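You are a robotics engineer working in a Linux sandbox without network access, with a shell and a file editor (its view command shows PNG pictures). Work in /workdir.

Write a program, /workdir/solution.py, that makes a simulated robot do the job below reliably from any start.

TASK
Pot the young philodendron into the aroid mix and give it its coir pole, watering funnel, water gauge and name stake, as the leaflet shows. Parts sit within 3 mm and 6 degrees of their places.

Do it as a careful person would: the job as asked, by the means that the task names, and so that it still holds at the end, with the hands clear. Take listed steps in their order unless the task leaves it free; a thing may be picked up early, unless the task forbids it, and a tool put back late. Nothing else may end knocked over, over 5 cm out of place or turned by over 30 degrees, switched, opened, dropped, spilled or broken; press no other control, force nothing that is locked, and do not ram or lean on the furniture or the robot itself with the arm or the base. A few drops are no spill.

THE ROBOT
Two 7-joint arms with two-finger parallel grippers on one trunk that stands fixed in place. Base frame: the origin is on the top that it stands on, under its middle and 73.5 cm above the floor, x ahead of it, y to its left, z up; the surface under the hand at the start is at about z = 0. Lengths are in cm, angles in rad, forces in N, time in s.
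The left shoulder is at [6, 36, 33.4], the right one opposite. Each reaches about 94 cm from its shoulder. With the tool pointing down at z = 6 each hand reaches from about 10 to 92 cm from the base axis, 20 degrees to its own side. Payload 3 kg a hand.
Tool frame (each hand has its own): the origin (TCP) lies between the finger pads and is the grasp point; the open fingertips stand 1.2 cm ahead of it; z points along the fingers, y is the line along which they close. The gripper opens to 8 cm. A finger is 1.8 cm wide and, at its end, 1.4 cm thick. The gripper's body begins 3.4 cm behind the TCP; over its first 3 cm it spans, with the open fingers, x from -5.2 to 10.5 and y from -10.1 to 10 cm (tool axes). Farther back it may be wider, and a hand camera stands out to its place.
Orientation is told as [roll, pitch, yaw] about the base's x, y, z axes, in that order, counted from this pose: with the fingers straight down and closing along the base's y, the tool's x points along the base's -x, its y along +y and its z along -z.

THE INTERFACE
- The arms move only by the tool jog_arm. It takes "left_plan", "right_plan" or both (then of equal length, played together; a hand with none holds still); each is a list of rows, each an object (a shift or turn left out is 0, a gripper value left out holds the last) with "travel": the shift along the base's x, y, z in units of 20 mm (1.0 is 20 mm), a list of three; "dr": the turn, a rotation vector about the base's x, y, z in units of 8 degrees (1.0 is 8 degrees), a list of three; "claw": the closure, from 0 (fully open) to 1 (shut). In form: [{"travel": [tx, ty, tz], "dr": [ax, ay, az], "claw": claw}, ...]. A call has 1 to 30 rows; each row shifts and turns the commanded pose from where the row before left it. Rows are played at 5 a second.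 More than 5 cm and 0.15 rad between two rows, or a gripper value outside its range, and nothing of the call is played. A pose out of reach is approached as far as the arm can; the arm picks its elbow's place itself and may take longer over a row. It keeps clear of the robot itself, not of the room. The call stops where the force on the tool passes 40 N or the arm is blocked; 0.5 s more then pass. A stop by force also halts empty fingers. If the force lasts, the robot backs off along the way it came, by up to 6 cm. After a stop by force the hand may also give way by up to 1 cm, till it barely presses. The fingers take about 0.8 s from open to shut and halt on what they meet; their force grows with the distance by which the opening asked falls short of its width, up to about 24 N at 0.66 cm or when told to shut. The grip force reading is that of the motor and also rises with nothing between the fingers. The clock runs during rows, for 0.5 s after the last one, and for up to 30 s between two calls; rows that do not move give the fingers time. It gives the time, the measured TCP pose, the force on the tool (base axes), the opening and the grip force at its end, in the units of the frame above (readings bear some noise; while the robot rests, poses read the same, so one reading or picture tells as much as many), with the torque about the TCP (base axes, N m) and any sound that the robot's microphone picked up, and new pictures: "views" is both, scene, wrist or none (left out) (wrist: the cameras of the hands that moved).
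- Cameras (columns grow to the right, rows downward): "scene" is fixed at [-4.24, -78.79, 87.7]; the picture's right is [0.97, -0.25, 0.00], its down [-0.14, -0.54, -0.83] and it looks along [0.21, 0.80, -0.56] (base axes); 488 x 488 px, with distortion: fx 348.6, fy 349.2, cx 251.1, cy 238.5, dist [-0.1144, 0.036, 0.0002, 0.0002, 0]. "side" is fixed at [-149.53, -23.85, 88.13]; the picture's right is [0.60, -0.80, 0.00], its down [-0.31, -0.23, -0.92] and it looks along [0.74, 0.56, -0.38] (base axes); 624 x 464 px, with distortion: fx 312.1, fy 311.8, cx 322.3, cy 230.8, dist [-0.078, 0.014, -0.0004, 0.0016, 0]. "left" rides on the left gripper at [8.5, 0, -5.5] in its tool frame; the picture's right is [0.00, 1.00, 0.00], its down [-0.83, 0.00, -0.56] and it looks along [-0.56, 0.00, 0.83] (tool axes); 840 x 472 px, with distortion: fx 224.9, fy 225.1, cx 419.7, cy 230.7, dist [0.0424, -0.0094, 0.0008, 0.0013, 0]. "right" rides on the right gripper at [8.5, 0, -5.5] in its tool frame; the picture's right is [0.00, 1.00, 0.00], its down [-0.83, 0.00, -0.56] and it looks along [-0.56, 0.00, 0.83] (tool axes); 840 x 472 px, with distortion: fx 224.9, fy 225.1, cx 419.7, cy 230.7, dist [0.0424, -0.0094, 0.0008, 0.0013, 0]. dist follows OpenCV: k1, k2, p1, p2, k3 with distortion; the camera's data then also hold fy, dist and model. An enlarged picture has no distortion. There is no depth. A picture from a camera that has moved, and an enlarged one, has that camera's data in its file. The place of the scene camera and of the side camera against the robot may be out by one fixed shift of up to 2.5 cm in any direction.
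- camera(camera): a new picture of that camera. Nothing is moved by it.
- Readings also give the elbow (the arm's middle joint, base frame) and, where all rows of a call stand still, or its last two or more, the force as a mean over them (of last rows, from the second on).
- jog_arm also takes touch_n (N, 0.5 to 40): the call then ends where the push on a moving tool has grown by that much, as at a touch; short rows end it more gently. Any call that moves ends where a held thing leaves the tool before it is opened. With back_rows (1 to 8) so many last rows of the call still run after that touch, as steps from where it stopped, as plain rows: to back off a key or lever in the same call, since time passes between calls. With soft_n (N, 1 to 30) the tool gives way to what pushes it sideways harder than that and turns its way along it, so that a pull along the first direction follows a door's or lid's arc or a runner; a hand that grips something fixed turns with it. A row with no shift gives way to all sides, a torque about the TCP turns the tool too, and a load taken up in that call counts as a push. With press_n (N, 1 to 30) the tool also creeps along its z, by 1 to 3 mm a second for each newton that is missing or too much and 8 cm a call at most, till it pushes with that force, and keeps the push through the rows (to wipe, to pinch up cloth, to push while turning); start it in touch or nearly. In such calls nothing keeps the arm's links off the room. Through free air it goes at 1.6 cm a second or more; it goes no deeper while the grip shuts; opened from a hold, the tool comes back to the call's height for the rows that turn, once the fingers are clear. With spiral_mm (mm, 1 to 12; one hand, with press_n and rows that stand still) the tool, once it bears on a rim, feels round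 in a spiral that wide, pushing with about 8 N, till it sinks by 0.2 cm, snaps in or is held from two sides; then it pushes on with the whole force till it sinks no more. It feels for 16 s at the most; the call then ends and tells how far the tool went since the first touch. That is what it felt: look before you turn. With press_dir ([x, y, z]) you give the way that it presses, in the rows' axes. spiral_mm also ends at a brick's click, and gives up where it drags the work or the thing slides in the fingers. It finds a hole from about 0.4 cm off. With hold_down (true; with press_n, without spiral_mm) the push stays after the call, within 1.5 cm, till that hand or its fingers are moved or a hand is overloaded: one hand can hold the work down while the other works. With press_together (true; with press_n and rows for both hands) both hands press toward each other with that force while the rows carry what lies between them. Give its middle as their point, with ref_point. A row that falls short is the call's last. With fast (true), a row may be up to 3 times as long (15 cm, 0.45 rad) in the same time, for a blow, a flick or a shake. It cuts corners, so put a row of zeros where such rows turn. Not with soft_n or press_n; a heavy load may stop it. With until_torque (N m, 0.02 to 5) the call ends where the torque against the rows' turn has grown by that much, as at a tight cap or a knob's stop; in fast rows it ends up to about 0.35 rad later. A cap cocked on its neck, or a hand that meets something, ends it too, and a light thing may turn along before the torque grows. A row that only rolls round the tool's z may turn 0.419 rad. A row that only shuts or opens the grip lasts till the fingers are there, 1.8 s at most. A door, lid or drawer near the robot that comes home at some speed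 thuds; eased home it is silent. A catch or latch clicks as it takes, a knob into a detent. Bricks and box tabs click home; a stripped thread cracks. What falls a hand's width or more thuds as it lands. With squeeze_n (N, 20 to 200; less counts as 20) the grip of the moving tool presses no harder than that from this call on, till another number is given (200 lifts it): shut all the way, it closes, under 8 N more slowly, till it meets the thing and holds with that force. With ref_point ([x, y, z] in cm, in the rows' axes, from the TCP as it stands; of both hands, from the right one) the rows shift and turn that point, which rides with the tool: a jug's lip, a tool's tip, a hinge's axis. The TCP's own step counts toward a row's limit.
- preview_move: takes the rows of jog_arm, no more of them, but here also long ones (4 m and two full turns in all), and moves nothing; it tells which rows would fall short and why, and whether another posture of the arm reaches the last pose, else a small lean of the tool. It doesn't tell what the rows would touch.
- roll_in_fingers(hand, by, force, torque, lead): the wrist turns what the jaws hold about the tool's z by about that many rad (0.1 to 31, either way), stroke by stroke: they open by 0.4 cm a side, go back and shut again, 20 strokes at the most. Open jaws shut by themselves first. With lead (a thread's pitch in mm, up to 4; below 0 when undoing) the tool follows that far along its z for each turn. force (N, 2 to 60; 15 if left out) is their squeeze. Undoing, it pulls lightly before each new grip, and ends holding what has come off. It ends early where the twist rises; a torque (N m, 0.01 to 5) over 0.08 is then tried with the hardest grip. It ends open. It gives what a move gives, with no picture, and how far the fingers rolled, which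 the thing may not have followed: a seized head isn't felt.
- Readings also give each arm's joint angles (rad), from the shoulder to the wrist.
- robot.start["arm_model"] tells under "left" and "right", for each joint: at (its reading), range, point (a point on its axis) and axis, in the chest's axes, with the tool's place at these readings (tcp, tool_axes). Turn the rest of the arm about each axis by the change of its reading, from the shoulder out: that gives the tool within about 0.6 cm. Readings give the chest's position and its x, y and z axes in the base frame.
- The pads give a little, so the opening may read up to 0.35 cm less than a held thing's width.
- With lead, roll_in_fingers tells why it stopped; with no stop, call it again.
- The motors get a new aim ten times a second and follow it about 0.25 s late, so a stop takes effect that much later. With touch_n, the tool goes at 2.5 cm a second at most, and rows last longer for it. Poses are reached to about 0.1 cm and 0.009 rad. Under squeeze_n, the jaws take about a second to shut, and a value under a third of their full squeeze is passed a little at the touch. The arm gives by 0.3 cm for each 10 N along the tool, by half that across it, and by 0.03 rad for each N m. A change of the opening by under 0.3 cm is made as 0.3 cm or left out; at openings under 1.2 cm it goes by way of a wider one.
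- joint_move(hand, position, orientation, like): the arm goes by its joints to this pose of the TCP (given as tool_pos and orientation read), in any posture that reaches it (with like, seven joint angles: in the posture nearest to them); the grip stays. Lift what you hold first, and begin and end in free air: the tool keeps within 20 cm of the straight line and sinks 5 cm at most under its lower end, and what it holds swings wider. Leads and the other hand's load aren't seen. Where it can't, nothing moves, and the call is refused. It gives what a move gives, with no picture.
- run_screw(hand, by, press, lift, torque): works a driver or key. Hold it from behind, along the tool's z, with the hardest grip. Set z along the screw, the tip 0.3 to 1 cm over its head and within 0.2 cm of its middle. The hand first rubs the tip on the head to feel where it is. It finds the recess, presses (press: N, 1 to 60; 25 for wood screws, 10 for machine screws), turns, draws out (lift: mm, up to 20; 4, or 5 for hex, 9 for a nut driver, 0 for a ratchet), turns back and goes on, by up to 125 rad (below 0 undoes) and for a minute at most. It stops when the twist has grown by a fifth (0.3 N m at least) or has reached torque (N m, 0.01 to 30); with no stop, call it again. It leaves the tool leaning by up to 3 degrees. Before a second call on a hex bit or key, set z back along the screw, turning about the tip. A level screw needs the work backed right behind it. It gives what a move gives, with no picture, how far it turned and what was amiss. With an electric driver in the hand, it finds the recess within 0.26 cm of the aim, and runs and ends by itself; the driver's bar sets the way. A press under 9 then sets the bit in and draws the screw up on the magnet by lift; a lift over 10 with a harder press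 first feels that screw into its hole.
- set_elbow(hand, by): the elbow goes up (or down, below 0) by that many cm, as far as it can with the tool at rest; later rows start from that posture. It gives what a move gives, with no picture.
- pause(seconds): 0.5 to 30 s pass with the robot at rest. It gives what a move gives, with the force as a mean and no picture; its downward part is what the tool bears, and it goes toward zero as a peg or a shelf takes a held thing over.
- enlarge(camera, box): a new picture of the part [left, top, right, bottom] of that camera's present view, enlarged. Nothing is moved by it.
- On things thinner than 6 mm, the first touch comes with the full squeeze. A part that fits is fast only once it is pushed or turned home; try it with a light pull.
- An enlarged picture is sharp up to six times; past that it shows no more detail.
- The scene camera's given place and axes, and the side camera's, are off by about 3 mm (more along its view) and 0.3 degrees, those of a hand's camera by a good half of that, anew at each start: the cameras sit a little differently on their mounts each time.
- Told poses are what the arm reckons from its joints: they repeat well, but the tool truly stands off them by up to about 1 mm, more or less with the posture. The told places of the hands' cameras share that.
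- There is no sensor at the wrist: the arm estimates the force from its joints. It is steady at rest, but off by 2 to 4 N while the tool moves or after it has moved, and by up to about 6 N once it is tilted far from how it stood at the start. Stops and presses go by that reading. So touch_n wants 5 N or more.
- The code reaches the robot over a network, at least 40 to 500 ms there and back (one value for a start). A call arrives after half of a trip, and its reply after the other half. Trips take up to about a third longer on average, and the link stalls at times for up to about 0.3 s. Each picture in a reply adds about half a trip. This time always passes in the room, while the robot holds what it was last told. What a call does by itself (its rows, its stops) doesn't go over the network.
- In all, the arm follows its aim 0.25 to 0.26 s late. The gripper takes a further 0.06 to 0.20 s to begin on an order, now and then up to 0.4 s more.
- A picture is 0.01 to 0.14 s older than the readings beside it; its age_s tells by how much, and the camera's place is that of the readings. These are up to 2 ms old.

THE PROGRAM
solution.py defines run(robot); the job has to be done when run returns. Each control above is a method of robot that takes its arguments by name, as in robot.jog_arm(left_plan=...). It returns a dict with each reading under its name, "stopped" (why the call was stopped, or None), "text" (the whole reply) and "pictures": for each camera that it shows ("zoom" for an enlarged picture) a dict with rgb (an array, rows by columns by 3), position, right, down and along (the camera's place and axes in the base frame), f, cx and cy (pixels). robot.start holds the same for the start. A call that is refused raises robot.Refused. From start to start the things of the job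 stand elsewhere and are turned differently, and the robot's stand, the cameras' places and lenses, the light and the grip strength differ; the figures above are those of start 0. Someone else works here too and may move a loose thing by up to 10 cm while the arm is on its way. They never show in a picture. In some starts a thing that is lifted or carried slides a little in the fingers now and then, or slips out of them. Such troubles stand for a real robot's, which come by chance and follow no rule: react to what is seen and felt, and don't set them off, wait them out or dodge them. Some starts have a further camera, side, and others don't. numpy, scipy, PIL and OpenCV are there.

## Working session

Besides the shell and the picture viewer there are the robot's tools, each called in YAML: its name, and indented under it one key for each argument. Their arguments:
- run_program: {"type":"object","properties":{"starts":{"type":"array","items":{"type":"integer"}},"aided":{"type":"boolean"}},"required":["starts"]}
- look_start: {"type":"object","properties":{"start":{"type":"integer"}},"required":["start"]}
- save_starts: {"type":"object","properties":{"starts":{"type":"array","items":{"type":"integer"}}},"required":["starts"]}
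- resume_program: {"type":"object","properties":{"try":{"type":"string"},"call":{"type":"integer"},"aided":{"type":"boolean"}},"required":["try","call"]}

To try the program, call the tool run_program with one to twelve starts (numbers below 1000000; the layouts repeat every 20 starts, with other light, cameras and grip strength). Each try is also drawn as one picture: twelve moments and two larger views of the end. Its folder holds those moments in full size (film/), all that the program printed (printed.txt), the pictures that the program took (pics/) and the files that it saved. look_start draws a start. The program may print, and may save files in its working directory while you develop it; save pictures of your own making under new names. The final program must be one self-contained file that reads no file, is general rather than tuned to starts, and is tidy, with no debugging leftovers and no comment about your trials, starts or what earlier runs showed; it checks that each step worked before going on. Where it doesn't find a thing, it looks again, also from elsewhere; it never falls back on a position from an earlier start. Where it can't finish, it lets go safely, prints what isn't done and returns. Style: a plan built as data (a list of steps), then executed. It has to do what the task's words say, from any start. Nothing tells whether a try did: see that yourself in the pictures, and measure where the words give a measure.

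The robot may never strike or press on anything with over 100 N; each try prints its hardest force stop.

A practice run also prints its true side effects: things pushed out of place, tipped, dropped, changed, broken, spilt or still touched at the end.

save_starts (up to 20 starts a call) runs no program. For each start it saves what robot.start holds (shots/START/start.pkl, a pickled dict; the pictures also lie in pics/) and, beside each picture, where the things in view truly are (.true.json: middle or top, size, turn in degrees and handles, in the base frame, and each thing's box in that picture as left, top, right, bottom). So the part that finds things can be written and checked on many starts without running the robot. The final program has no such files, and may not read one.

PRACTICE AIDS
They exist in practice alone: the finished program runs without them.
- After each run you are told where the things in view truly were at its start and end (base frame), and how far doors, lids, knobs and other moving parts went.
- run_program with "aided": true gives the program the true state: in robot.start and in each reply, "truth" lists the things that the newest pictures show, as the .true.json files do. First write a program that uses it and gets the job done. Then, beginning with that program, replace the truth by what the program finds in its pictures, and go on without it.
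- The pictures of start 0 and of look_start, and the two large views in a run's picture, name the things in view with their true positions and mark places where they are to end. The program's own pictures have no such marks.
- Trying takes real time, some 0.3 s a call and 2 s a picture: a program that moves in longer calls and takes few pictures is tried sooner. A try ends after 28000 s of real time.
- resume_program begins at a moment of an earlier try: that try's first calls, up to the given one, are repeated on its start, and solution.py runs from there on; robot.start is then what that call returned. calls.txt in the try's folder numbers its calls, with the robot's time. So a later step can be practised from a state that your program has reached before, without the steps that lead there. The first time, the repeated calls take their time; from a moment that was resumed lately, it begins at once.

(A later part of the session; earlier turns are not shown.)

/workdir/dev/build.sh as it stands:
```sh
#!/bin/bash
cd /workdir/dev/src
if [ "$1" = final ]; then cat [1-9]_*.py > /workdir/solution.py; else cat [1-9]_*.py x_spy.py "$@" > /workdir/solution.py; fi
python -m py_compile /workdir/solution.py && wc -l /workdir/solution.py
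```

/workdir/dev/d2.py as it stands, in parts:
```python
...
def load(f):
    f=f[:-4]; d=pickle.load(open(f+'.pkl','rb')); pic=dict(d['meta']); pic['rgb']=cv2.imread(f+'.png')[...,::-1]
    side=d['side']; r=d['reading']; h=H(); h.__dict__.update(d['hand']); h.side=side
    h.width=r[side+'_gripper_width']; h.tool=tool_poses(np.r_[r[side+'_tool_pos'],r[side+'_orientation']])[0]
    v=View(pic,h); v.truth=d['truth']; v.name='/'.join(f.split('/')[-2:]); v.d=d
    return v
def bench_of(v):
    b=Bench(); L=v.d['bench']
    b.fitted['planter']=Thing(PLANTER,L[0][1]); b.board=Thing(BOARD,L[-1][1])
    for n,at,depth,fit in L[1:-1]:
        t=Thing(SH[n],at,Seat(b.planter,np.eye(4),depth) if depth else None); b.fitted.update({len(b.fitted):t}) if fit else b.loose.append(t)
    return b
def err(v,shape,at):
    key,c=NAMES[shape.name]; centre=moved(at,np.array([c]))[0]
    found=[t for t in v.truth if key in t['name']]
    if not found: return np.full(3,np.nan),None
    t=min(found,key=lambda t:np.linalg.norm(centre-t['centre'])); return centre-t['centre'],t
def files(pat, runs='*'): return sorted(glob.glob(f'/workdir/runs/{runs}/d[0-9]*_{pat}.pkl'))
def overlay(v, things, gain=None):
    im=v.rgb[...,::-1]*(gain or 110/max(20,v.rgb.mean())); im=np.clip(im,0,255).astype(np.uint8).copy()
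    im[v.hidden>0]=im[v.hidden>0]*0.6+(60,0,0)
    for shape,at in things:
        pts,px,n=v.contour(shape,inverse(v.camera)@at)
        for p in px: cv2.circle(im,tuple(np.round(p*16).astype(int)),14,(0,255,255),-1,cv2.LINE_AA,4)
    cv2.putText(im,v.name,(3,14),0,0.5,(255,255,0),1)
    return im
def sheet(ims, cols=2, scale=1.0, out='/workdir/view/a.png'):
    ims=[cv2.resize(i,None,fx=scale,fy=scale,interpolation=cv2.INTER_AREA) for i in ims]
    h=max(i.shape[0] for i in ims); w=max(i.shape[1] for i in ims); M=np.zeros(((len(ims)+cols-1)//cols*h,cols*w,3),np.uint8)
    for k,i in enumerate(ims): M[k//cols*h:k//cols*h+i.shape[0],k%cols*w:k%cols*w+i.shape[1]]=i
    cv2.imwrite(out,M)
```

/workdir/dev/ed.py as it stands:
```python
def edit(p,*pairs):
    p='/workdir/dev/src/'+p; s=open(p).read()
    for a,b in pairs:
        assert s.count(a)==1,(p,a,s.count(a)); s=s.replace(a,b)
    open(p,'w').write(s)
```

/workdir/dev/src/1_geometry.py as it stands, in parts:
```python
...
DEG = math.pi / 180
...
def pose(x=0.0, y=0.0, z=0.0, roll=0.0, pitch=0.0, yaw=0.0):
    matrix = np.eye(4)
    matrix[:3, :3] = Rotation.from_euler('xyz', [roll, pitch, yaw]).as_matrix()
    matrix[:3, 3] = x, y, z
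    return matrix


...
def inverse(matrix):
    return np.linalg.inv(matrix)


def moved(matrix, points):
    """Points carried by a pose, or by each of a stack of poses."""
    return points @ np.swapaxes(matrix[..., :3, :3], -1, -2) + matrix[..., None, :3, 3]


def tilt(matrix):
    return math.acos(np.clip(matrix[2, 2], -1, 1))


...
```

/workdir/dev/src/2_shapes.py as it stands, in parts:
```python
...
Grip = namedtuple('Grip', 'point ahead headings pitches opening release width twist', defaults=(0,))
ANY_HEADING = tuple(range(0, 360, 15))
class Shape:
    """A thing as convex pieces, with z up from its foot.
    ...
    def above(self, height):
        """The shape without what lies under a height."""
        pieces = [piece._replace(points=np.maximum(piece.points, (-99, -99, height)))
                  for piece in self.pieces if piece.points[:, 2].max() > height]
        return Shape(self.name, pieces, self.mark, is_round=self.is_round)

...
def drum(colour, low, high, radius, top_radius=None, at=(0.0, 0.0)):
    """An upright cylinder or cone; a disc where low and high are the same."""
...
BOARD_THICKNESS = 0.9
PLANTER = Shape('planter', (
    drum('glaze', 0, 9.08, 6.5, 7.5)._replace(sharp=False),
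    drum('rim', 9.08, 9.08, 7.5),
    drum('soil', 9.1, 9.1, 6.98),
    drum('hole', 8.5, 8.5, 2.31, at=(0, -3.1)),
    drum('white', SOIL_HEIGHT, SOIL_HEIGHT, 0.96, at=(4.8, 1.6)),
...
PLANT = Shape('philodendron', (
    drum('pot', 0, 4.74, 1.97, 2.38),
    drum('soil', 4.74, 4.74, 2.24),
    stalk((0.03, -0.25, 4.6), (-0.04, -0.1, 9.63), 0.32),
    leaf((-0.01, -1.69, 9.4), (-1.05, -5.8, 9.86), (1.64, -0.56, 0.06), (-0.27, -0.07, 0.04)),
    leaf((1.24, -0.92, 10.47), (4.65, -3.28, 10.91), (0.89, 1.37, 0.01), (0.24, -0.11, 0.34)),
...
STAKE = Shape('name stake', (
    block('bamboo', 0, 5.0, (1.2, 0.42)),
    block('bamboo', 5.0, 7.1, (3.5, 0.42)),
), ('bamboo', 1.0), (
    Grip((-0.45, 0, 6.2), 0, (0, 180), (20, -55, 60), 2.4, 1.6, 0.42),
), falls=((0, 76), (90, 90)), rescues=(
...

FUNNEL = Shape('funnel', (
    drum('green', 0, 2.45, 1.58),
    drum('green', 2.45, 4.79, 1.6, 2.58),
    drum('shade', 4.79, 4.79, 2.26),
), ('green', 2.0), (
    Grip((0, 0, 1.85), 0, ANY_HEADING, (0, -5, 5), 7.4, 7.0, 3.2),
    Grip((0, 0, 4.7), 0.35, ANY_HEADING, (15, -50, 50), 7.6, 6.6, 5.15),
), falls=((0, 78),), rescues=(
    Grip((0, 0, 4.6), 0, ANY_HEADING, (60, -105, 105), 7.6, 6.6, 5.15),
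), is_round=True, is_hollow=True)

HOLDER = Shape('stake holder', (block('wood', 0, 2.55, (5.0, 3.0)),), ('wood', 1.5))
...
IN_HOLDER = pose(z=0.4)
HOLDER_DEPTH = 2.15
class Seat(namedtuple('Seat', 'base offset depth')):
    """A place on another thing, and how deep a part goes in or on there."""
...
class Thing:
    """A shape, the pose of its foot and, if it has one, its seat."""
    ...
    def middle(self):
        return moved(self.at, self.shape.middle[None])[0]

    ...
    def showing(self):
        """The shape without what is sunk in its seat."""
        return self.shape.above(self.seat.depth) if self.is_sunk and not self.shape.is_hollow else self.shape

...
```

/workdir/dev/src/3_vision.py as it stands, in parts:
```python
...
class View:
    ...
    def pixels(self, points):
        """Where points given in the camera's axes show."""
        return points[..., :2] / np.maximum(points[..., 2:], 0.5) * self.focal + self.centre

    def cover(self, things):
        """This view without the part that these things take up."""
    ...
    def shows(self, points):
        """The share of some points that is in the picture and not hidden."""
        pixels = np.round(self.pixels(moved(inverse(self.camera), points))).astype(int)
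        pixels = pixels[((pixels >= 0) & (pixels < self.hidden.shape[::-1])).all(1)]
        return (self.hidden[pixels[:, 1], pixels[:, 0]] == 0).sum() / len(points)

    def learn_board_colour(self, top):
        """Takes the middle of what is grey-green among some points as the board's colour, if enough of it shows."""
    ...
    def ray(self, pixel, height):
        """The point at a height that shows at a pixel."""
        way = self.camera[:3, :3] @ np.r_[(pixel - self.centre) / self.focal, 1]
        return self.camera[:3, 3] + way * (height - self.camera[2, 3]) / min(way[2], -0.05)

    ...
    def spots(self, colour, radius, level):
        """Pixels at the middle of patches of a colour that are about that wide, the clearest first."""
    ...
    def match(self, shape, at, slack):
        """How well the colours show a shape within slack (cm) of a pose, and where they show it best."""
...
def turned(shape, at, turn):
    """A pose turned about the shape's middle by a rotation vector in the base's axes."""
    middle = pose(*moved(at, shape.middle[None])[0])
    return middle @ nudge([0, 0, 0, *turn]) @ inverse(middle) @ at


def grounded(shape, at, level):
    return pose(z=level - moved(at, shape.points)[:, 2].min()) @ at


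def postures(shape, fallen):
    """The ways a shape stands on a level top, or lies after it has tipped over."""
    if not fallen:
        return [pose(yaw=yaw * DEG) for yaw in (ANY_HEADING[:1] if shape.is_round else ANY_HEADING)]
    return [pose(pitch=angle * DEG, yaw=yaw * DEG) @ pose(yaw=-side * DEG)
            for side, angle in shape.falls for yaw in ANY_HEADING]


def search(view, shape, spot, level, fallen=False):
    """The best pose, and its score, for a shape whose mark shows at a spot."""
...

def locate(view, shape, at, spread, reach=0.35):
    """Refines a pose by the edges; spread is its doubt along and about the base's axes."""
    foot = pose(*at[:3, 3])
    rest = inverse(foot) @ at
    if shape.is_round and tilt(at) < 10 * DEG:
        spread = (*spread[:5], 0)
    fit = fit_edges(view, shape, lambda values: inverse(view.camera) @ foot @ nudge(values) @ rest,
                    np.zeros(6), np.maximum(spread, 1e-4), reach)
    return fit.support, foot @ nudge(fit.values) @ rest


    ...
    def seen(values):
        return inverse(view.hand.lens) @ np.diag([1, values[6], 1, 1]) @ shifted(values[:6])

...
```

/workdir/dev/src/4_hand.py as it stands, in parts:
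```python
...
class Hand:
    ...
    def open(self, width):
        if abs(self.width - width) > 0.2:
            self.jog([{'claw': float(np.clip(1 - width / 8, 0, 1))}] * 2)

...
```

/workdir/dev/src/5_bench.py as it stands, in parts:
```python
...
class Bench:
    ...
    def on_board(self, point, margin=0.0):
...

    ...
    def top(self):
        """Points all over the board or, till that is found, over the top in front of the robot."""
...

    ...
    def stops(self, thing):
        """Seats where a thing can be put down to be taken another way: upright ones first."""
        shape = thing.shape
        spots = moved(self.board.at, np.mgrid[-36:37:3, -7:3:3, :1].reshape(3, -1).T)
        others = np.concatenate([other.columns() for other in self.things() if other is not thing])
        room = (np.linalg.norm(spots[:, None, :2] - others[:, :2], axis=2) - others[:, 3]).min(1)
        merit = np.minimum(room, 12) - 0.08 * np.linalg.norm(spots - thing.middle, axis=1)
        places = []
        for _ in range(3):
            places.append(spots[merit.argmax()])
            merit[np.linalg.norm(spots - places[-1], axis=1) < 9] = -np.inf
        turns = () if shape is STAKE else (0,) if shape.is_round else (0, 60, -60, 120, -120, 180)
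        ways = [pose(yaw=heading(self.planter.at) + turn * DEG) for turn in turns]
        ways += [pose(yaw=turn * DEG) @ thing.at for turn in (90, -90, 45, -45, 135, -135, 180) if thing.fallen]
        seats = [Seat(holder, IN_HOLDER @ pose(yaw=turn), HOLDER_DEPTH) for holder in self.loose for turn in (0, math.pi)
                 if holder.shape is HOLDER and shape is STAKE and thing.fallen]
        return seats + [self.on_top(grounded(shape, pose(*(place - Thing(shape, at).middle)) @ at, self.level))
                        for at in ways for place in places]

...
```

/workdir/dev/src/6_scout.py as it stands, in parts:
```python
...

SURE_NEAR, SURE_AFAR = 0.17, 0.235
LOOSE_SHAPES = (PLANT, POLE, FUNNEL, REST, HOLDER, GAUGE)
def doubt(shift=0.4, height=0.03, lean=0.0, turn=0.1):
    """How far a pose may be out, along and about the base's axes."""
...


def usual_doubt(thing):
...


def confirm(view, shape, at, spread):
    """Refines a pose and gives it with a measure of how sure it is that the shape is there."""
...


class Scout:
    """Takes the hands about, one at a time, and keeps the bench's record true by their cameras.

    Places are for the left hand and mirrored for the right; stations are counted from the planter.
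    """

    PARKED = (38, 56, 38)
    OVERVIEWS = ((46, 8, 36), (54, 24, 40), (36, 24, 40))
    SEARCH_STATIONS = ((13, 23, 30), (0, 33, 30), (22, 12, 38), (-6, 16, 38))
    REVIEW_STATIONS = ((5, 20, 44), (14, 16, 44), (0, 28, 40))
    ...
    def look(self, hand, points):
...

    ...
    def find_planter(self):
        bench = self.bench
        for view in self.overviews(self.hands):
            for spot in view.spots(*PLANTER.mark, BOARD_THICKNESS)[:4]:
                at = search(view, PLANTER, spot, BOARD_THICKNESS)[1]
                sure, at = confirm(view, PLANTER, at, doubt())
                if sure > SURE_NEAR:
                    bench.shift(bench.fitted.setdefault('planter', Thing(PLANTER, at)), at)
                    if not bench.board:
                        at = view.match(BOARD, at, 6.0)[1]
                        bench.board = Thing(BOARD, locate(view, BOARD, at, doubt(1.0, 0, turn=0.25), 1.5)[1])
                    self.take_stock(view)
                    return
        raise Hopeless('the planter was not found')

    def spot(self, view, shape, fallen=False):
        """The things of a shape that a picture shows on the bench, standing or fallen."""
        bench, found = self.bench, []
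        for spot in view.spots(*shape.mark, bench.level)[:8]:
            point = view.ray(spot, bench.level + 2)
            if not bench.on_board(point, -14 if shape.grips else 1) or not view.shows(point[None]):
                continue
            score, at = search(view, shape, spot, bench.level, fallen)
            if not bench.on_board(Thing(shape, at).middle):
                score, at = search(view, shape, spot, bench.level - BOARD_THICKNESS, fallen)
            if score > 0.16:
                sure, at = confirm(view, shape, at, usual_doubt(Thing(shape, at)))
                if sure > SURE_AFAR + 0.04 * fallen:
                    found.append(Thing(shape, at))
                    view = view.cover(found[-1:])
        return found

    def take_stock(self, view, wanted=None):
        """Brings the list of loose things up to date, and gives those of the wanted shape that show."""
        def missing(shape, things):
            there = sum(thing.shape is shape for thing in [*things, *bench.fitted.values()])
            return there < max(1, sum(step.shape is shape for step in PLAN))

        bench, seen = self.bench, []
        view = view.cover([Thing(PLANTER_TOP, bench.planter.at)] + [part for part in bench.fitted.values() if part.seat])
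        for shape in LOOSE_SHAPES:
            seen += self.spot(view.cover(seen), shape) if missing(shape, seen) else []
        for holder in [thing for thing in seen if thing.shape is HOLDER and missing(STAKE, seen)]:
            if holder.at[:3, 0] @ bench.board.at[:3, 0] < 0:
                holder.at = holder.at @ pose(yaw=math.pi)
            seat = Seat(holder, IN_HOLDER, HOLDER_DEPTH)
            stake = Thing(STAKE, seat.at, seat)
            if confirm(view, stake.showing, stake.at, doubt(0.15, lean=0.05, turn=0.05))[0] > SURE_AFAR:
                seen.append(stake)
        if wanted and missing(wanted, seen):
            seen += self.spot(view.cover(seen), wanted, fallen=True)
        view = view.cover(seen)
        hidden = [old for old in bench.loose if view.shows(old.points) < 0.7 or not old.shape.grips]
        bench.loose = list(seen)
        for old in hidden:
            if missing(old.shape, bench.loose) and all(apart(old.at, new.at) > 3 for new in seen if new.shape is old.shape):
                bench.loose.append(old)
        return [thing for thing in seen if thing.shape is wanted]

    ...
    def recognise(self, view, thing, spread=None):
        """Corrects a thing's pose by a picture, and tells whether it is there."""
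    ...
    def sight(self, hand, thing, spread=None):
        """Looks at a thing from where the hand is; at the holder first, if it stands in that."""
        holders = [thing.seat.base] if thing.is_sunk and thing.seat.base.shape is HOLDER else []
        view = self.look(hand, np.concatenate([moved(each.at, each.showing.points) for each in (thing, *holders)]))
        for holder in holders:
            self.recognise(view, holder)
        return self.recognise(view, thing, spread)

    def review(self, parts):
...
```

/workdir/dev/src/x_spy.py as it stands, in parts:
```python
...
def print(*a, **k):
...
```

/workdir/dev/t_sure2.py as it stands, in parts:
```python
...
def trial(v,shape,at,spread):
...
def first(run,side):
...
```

View /workdir/view/a.png

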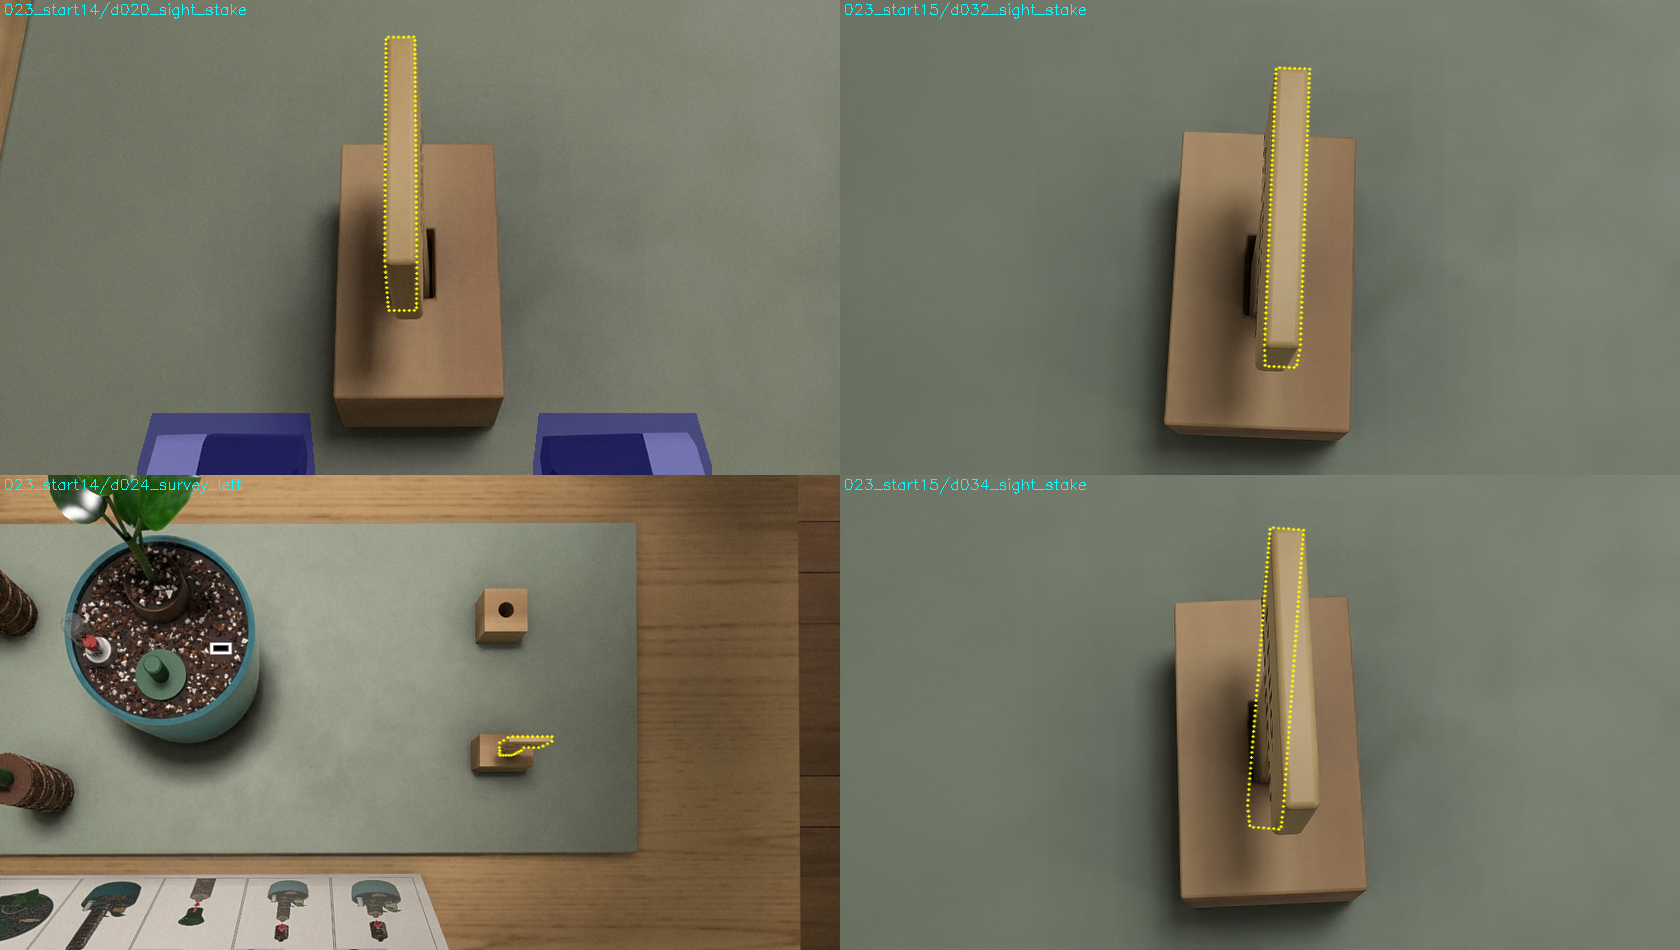

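```bash
cd /workdir; mkdir -p dev/src/old/v23 && cp dev/src/[1-9]_*.py dev/src/old/v23/; python - <<'EOF'
exec(open('dev/ed.py').read())
edit('2_shapes.py',
("""FUNNEL = Shape('funnel', (
""","""FUNNEL = Shape('funnel', (
    drum('hole', 0, 0, 0.75),
"""),
("""), falls=((0, 78),), rescues=(
    Grip((0, 0, 4.6), 0, ANY_HEADING, (60, -105, 105), 7.6, 6.6, 5.15),
""","""), falls=((0, 78), (0, 180)), rescues=(
    Grip((0, 0, 4.6), 0, ANY_HEADING, (60, -105, 105), 7.6, 6.6, 5.15),
    Grip((0, 0, 1.2), 0, ANY_HEADING, (130, 115, 145), 5.6, 5.0, 3.2),
"""))
edit('5_bench.py',
("""        ways += [pose(yaw=turn * DEG) @ thing.at for turn in (90, -90, 45, -45, 135, -135, 180) if thing.fallen]
""","""        if tilt(thing.at) > 150 * DEG:
            ways = [pose(pitch=shape.falls[0][1] * DEG, yaw=turn * DEG) for turn in (180, 135, 225, 90, 270, 0)]
        elif thing.fallen:
            ways += [pose(yaw=turn * DEG) @ thing.at for turn in (90, -90, 45, -45, 135, -135, 180)]
"""),
('''"""Seats where a thing can be put down to be taken another way: upright ones first."""''',
 '''"""Seats where a thing can be put down to be taken another way: upright, or else on its side."""'''))
edit('6_scout.py',
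("SURE_NEAR, SURE_AFAR = 0.17, 0.235","SURE_NEAR, SURE_AFAR, BEYOND_DOUBT = 0.17, 0.235, 0.36"),
('''class Scout:
''','''def stake_in(view, holder):
    """How sure it is that the stake stands in its holder, where it may lean to either side."""
    return max(confirm(view, STAKE.above(HOLDER_DEPTH), holder.at @ IN_HOLDER @ pose(roll=lean),
                       doubt(0.1, lean=0.04, turn=0.03))[0] for lean in (0, -0.05, 0.05))


class Scout:
'''),
('''    def spot(self, view, shape, fallen=False):
''','''    def identify(self, view, shape, spot, fallen):
        """How sure it is that a shape stands, or lies, at a spot of a picture, and its pose there."""
        score, at = search(view, shape, spot, self.bench.level, fallen)
        if not self.bench.on_board(Thing(shape, at).middle):
            score, at = search(view, shape, spot, self.bench.level - BOARD_THICKNESS, fallen)
        sure, at = confirm(view, shape, at, usual_doubt(Thing(shape, at))) if score > 0.16 else (0.0, at)
        if fallen:
            return sure - 0.04, at
        if shape.falls and SURE_AFAR < sure < BEYOND_DOUBT:
            return max((sure, at), self.identify(view, shape, spot, True), key=lambda trial: trial[0])
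        return sure, at

    def spot(self, view, shape, fallen=False):
'''),
('''            if not bench.on_board(point, -14 if shape.grips else 1) or not view.shows(point[None]):
                continue
            score, at = search(view, shape, spot, bench.level, fallen)
            if not bench.on_board(Thing(shape, at).middle):
                score, at = search(view, shape, spot, bench.level - BOARD_THICKNESS, fallen)
            if score > 0.16:
                sure, at = confirm(view, shape, at, usual_doubt(Thing(shape, at)))
                if sure > SURE_AFAR + 0.04 * fallen:
                    found.append(Thing(shape, at))
                    view = view.cover(found[-1:])
''','''            if bench.on_board(point, -14 if shape.grips else 1) and view.shows(point[None]):
                sure, at = self.identify(view, shape, spot, fallen)
                if sure > SURE_AFAR:
                    found.append(Thing(shape, at))
                    view = view.cover(found[-1:])
'''),
('''            seat = Seat(holder, IN_HOLDER, HOLDER_DEPTH)
            stake = Thing(STAKE, seat.at, seat)
            if confirm(view, stake.showing, stake.at, doubt(0.15, lean=0.05, turn=0.05))[0] > SURE_AFAR:
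                seen.append(stake)
''','''            if stake_in(view, holder) > SURE_AFAR:
                seen.append(Thing(STAKE, holder.at @ IN_HOLDER, Seat(holder, IN_HOLDER, HOLDER_DEPTH)))
'''),
('''        """Looks at a thing from where the hand is; at the holder first, if it stands in that."""
        holders = [thing.seat.base] if thing.is_sunk and thing.seat.base.shape is HOLDER else []
        view = self.look(hand, np.concatenate([moved(each.at, each.showing.points) for each in (thing, *holders)]))
        for holder in holders:
            self.recognise(view, holder)
        return self.recognise(view, thing, spread)
''','''        """Looks at a thing from where the hand is. What stands in the holder is placed by that."""
        if thing.is_sunk and thing.seat.base.shape is HOLDER:
            holder = thing.seat.base
            view = self.look(hand, np.r_[thing.points, holder.points])
            return self.recognise(view, holder) and stake_in(view, holder) > SURE_NEAR
        return self.recognise(self.look(hand, moved(thing.at, thing.showing.points)), thing, spread)
'''))
EOF
cat > dev/t_tmp.py <<'EOF'
exec(open('/workdir/dev/d2.py').read())
# stake in holder, all recorded close-ups
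out=[]
for f in files('sight_stake','02*'):
    v=load(f); b=bench_of(v); H_=[t for t in b.loose if t.shape is HOLDER]; St=[t for t in b.loose if t.shape is STAKE]
    if not H_ or not St: continue
    h=H_[0]; s=Scout.__new__(Scout); s.bench=b; v.hand.loads=lambda: []
    St[0].seat=Seat(h,IN_HOLDER,HOLDER_DEPTH); v.learn_board_colour(b.top())
    ok=s.recognise(v,h); out.append((ok,stake_in(v,h),*err(v,STAKE,h.at@IN_HOLDER)[0]))
out=np.array(out); print(len(out),np.percentile(out,[0,5,50,95,100],axis=0))
# inverted funnel
for n in (58,60,61,62,64,66):
    v=load(glob.glob(f'/workdir/runs/023_start11/d{n:03d}_*.pkl')[0]); s=Scout.__new__(Scout); s.bench=b=bench_of(v); v.learn_board_colour(b.top())
    t0=time.time(); F=s.take_stock(v,FUNNEL); print(v.name,[(err(v,FUNNEL,t.at)[0],tilt(t.at)/DEG, confirm(v,FUNNEL,t.at,doubt())[0]) for t in F],'%.1fs'%(time.time()-t0))
EOF
python dev/t_tmp.py; cat dev/fake.py; cat dev/t_plan.py
```

```text
136 [[ 1.    0.08 -0.26 -3.28 -0.15]
 [ 1.    0.22 -0.22 -3.26 -0.12]
 [ 1.    0.49 -0.16 -0.06 -0.08]
 [ 1.    0.59  0.16  0.16  0.93]
 [ 1.    0.68  0.19  3.29  0.94]]
023_start11/d058_survey_right [(array([-1.11, -1.64, -0.01]), 8.321556147031972e-06, 0.2603596890609736)] 0.7s
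023_start11/d060_survey_right [] 1.2s
023_start11/d061_survey_left [] 1.6s
023_start11/d062_survey_right [] 0.9s
023_start11/d064_survey_right [(array([ 0.02,  0.05, -0.02]), 179.99998421095734, 0.48288151908918825)] 1.2s
023_start11/d066_survey_right [(array([-1.13, -1.61, -0.01]), 8.18910913293408e-06, 0.2582280012223607)] 0.7s
import pickle, json, time, sys, glob, os, numpy as np
for f in sorted(glob.glob('/workdir/dev/src/[1-9]_*.py')): exec(compile(open(f).read(),f,'exec'))
np.set_printoptions(precision=1, suppress=True, linewidth=160)
NAMES = {'planter': ('planter', (0, 0, 5.5)), 'philodendron': ('philodendron', (-0.33, -1.83, 7.6)),
         'water gauge': ('gauge', (0, 0, 3.9)), 'name stake': ('stake', (0, 0, 3.55)),
         'pole section': ('pole', (0, 0, 4.5)), 'funnel': ('funnel', (0, 0, 2.4))}
LAY=pickle.load(open('/workdir/dev/layouts.pkl','rb'))
class Fake:
    class Refused(Exception): pass
def truth(s,shape):
    key,c=NAMES[shape.name]; out=[]
    for t in LAY[s]:
        if key in t['name']:
            at=pose(*t['centre'],yaw=t['yaw']*DEG*(not shape.is_round))@pose(*(-np.array(c))); out.append(at)
    return out
def make(s):
    f=Fake(); f.start=pickle.load(open(f'/workdir/shots/{s}/start.pkl','rb'))
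    job=Job(f); b=job.bench
    if not truth(s,PLANTER): return None
    b.fitted["planter"]=Thing(PLANTER,truth(s,PLANTER)[0]); x,y=b.planter.at[:2,3]
    b.board=Thing(BOARD,pose(x+1.2,y,.9,yaw=-90*DEG))
    b.loose=[Thing(S,a) for S in (PLANT,GAUGE,POLE,FUNNEL) for a in truth(s,S)]
    h=Thing(HOLDER,pose(x+8,y+30,.9,yaw=-90*DEG)); seat=Seat(h,IN_HOLDER,HOLDER_DEPTH)
    b.loose+=[h,Thing(REST,pose(x-5,y+30,.9)),Thing(STAKE,seat.at,seat)]
    return job
exec(open('/workdir/dev/fake.py').read())
for s in map(int, sys.argv[1:]):
    job=make(s)
    if not job: continue
    b=job.bench; out=f'{s:2d} '; t0=time.time()
    for step in PLAN:
        seat=Seat(b.fitted[step.base],step.offset,step.depth)
        c=[t for t in b.loose if t.shape is step.shape]
        if c:
            try:
                th,h,g,to=job.choose(c,seat)
                ga=[b.clearance(*h.balls(x[None],w)[:2],th)[0] for x,w in ((g.pick,g.grip.opening),(g.place,g.grip.release))]
                out+=' %s%s%d p%d %d>%d c%.1f,%.1f|'%('' if to is seat else 'STOP',h.side[0],th.shape.grips.index(g.grip),round(g.pick[4]/DEG),round(g.pick[5]/DEG),round(g.place[5]/DEG),*np.minimum(ga,9))
            except Trouble: out+=' NONE |'; th=c[0]
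            b.remove(th)
        else: out+=' - |'
        b.fitted[step.part]=Thing(step.shape,seat.at,seat)
    print(out,'%.0fs'%(time.time()-t0),flush=True)
```

```bash
cd /workdir; cat > dev/t_tmp.py <<'EOF'
exec(open('/workdir/dev/d2.py').read())
ims=[]
for n in (58,60,61,62,64,66):
    v=load(glob.glob(f'/workdir/runs/023_start11/d{n:03d}_*.pkl')[0]); s=Scout.__new__(Scout); s.bench=b=bench_of(v); v.learn_board_colour(b.top())
    at=pose(35.0,-15.9,0.9+4.79,pitch=math.pi); c,a=confirm(v,FUNNEL,at,doubt())
    spot=v.spots(*FUNNEL.mark,.9)[0]; r=search(v,FUNNEL,spot,.9,True)
    print(v.name,'true: sure %.2f match %.2f'%(c,v.match(FUNNEL,a,.1)[0]),'search %.2f'%r[0],r[1][:3,3],tilt(r[1])/DEG, '%.2f'%confirm(v,FUNNEL,r[1],doubt())[0])
    im=overlay(v,[(FUNNEL,a)]); p=v.pixels(moved(inverse(v.camera)@a,FUNNEL.middle[None]))[0].astype(int)
    ims.append(cv2.resize(cv2.getRectSubPix(im,(130,130),tuple(map(float,p))),None,fx=2,fy=2))
sheet(ims,6)
EOF
python dev/t_tmp.py
```

```text
023_start11/d058_survey_right true: sure 0.60 match 0.49 search 0.60 [ 36.59 -13.6    2.45] 78.0 0.22
023_start11/d060_survey_right true: sure 0.58 match 0.52 search 0.56 [ 32.8  -17.52   2.45] 78.0 0.14
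023_start11/d061_survey_left true: sure 0.36 match 0.14 search 0.24 [54.17 -8.81  5.69] 180.0 0.12
023_start11/d062_survey_right true: sure 0.59 match 0.55 search 0.63 [ 37.59 -16.66   2.45] 78.0 0.13
023_start11/d064_survey_right true: sure 0.49 match 0.45 search 0.45 [ 34.98 -15.8    5.69] 180.0 0.48
023_start11/d066_survey_right true: sure 0.59 match 0.48 search 0.59 [ 36.51 -13.65   2.45] 78.0 0.21
```

View /workdir/view/a.png

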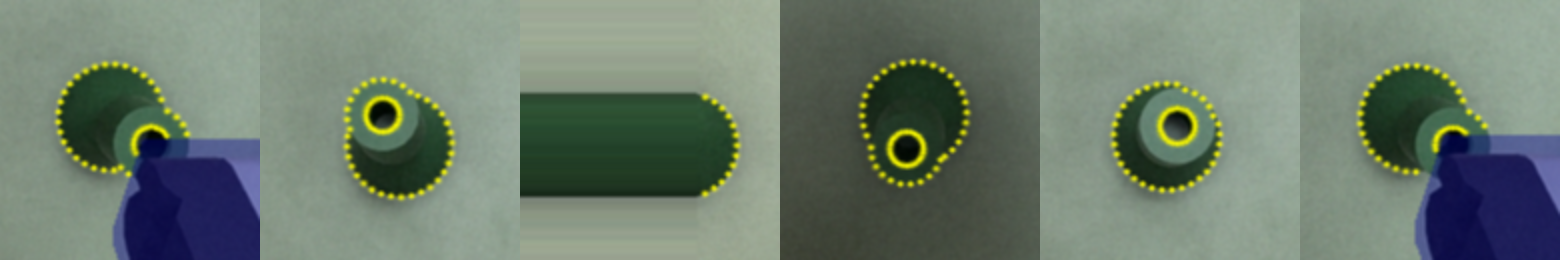

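```bash
cd /workdir; python - <<'EOF'
exec(open('dev/ed.py').read())
s=open('dev/src/3_vision.py').read()
a=s.index('def postures('); b=s.index('def locate(')
s=s[:a]+'''def by_score(trials):
    return sorted(trials, key=lambda trial: -trial[0])


def search(view, shape, spot, level, fallen=False):
    """The likeliest poses, with their scores, for a standing or fallen shape whose mark shows at a spot."""
    marked = np.concatenate([piece.points for piece in shape.pieces if piece.colour == shape.mark[0]])
    trials = []
    for side, angle in shape.falls if fallen else [(0, 0)]:
        ring = []
        for yaw in ANY_HEADING if angle % 180 or not shape.is_round else [0]:
            at = grounded(shape, pose(pitch=angle * DEG, yaw=yaw * DEG) @ pose(yaw=-side * DEG), level)
            mark = moved(at, marked).mean(0)
            ring.append(view.match(shape, pose(*(view.ray(spot, mark[2]) - mark)) @ at, 1.0 + shape.mark[1] * 0.6))
        peaks = [trial for i, trial in enumerate(ring) if trial[0] >= max(ring[i - 1][0], ring[i + 1 - len(ring)][0])]
        trials += by_score(peaks)[:3 if fallen else 1]
    axes = np.eye(3) if fallen and shape.is_soft else np.eye(3)[2:] * (fallen or not shape.is_round)
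    for _, at in by_score(trials)[:4]:
        best = view.match(shape, at, 0.8)
        for step in (10, 10, 5, 5, 2.5) if fallen else (7, 3.5):
            for turn in np.r_[axes, -axes] * step * DEG:
                best = by_score([best, view.match(shape, grounded(shape, turned(shape, best[1], turn), level), 0.8)])[0]
        yield best


'''+s[b:]
open('dev/src/3_vision.py','w').write(s)
edit('6_scout.py',
('''        score, at = search(view, shape, spot, self.bench.level, fallen)
        if not self.bench.on_board(Thing(shape, at).middle):
            score, at = search(view, shape, spot, self.bench.level - BOARD_THICKNESS, fallen)
        sure, at = confirm(view, shape, at, usual_doubt(Thing(shape, at))) if score > 0.16 else (0.0, at)
        if fallen:
            return sure - 0.04, at
        if shape.falls and SURE_AFAR < sure < BEYOND_DOUBT:
            return max((sure, at), self.identify(view, shape, spot, True), key=lambda trial: trial[0])
        return sure, at
''','''        trials = by_score(search(view, shape, spot, self.bench.level, fallen))
        if not self.bench.on_board(Thing(shape, trials[0][1]).middle):
            trials = search(view, shape, spot, self.bench.level - BOARD_THICKNESS, fallen)
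        sure, at = by_score(confirm(view, shape, at, usual_doubt(Thing(shape, at))) if score > 0.16 else (0.0, at)
                            for score, at in trials)[0]
        if fallen:
            return sure - 0.04, at
        if shape.falls and SURE_AFAR < sure < BEYOND_DOUBT:
            return by_score([(sure, at), self.identify(view, shape, spot, True)])[0]
        return sure, at
'''),
("at = search(view, PLANTER, spot, BOARD_THICKNESS)[1]","at = next(search(view, PLANTER, spot, BOARD_THICKNESS))[1]"))
EOF
cat > dev/t_tmp.py <<'EOF'
exec(open('/workdir/dev/d2.py').read())
for n in (58,60,61,62,64,66):
    v=load(glob.glob(f'/workdir/runs/023_start11/d{n:03d}_*.pkl')[0]); s=Scout.__new__(Scout); s.bench=b=bench_of(v); v.learn_board_colour(b.top())
    t0=time.time(); F=s.take_stock(v,FUNNEL); print(v.name,[(err(v,FUNNEL,t.at)[0],tilt(t.at)/DEG, confirm(v,FUNNEL,t.at,doubt())[0]) for t in F],'%.1fs'%(time.time()-t0))
v=load(glob.glob(f'/workdir/runs/023_start15/d005_*.pkl')[0]); s.bench=b=bench_of(v); t0=time.time(); F=s.take_stock(v,PLANT); print([(err(v,PLANT,t.at),tilt(t.at)/DEG, confirm(v,PLANT,t.at,doubt())[0]) for t in F],'%.1fs'%(time.time()-t0))
EOF
python dev/t_tmp.py; dev/L 023_start15 50 125 | grep -v "jog\|^      " | cut -c1-200
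```

```text
023_start11/d058_survey_right [(array([ 0.02,  0.01, -0.02]), 179.99998650065336, 0.5995182341613771)] 0.6s
023_start11/d060_survey_right [(array([ 0.01,  0.11, -0.02]), 179.99998025215837, 0.5795227279489867)] 1.2s
023_start11/d061_survey_left [] 1.4s
023_start11/d062_survey_right [(array([-0.12,  0.05, -0.02]), 179.99998147094806, 0.587232439433164)] 0.9s
023_start11/d064_survey_right [(array([ 0.02,  0.05, -0.02]), 179.9999834888035, 0.47991287674801664)] 1.0s
023_start11/d066_survey_right [(array([-0.02,  0.03, -0.02]), 179.99998496776377, 0.5957519779008887)] 0.6s
[((array([-0.03,  0.09,  0.  ]), {'name': 'young philodendron', 'centre': [33.5, 30.2, 3.5], 'size': [10.1, 8.1, 15.2], 'yaw': -119.0, 'tilt': 74, 'foot_top_z': [-4.3, 11.3]}), 74.41995688514713, 0.4576711658862858)] 3.0s
[57 p8] stock 3.1s 
[63 p9] stock 1.6s 
[70 p10] stock 3.0s 
[70 p10] GRASP 1.2s left philodendron None
[70 p10] GRASP 1.1s right philodendron None
[70 p10] GRASP 1.2s left philodendron None
[70 p10] GRASP 1.1s right philodendron None
[70 p10] GRASP 1.2s left philodendron None
[70 p10] GRASP 1.1s right philodendron None
[70 p10] GRASP 1.3s left philodendron None
[70 p10] GRASP 1.1s right philodendron None
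[70 p10] GRASP 1.4s left philodendron None
[70 p10] GRASP 1.0s right philodendron None
[70 p10] GRASP 1.2s left philodendron None
[70 p10] GRASP 1.1s right philodendron None
[70 p10] GRASP 1.1s left philodendron None
[70 p10] GRASP 1.1s right philodendron None
[70 p10] GRASP 1.1s left philodendron None
[70 p10] GRASP 1.1s right philodendron None
[70 p10] GRASP 1.4s left philodendron None
[70 p10] GRASP 1.1s right philodendron (3, array([33.88, 28.84,  4.81]), array([ 18.,  -4., -27.]), array([30.67, 28.57,  7.89]), array([  0.,  70., -52.]))
[77 p11] SIGHT philodendron True [40.3  26.45  2.65] err [-0.03  0.01 -0.13] tilt 73.6/74 yaw -137.6/-119.0 
[80 p12] SIGHT philodendron True [40.3  26.45  2.63] err [-0.03  0.01 -0.14] tilt 73.5/74 yaw -137.3/-119.0 
[85 p13]     held fit 0.25 foot [0.03 0.   0.63] swing 0.0 before err [ 0.07  0.09 -0.15] tilt 73.4/74 yaw -137.2/-115.0
[85 p13] HELD slid 0.00 err [ 0.07  0.09 -0.15] tilt 73.4/74 yaw -137.2/-115.0
[90 p14]     held fit 0.19 foot [ 0.01  0.   -0.  ] swing 0.0 before err [ 0.11  0.12 -0.08] tilt 0.4/3 yaw -149.8/-146.0
[90 p14] HELD slid 0.00 err [ 0.11  0.12 -0.08] tilt 0.4/3 yaw -149.8/-146.0
[95 p14] LOWER philodendron gap 0.04 [0.03 0.06]
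[104 p15] stock 1.8s 
[104 p15] GRASP 0.3s left philodendron (2, array([29.93, 29.58, 14.59]), array([  0.,  30., -43.]), array([25.41,  3.16, 20.19]), array([ 0., 30., 12.]))
[104 p15] GRASP 0.4s right philodendron (0, array([29.93, 29.58, 14.59]), array([ -0.,   0., 137.]), array([25.41,  3.16, 20.19]), array([ -0.,   0., 192.]))
[111 p16] SIGHT philodendron True [31.01 28.64  0.9 ] err [0.02 0.02 0.  ] tilt 0.0/0 yaw -144.6/-145.0 
[114 p17] SIGHT philodendron True [31.01 28.62  0.89] err [ 0.02  0.01 -0.01] tilt 0.0/0 yaw -144.7/-145.0 
[117 p18] SIGHT philodendron True [31.01 28.63  0.89] err [ 0.02  0.01 -0.01] tilt 0.0/0 yaw -144.7/-145.0 
[122 p19]     held fit 0.30 foot [ 0.1   0.   -0.03] swing 0.2 before err [ 0.03 -0.16 -0.06] tilt 0.4/1 yaw -150.2/-149.0
[122 p19] HELD slid 0.00 err [ 0.03 -0.16 -0.06] tilt 0.4/1 yaw -150.2/-149.0
```

```bash
cd /workdir; dev/build.sh; rm -rf runs/00* runs/01[0-8]* ; df -h /workdir | tail -1
```

```text
1608 /workdir/solution.py
/dev/vda        252G  4.1G   78G   5% /
```

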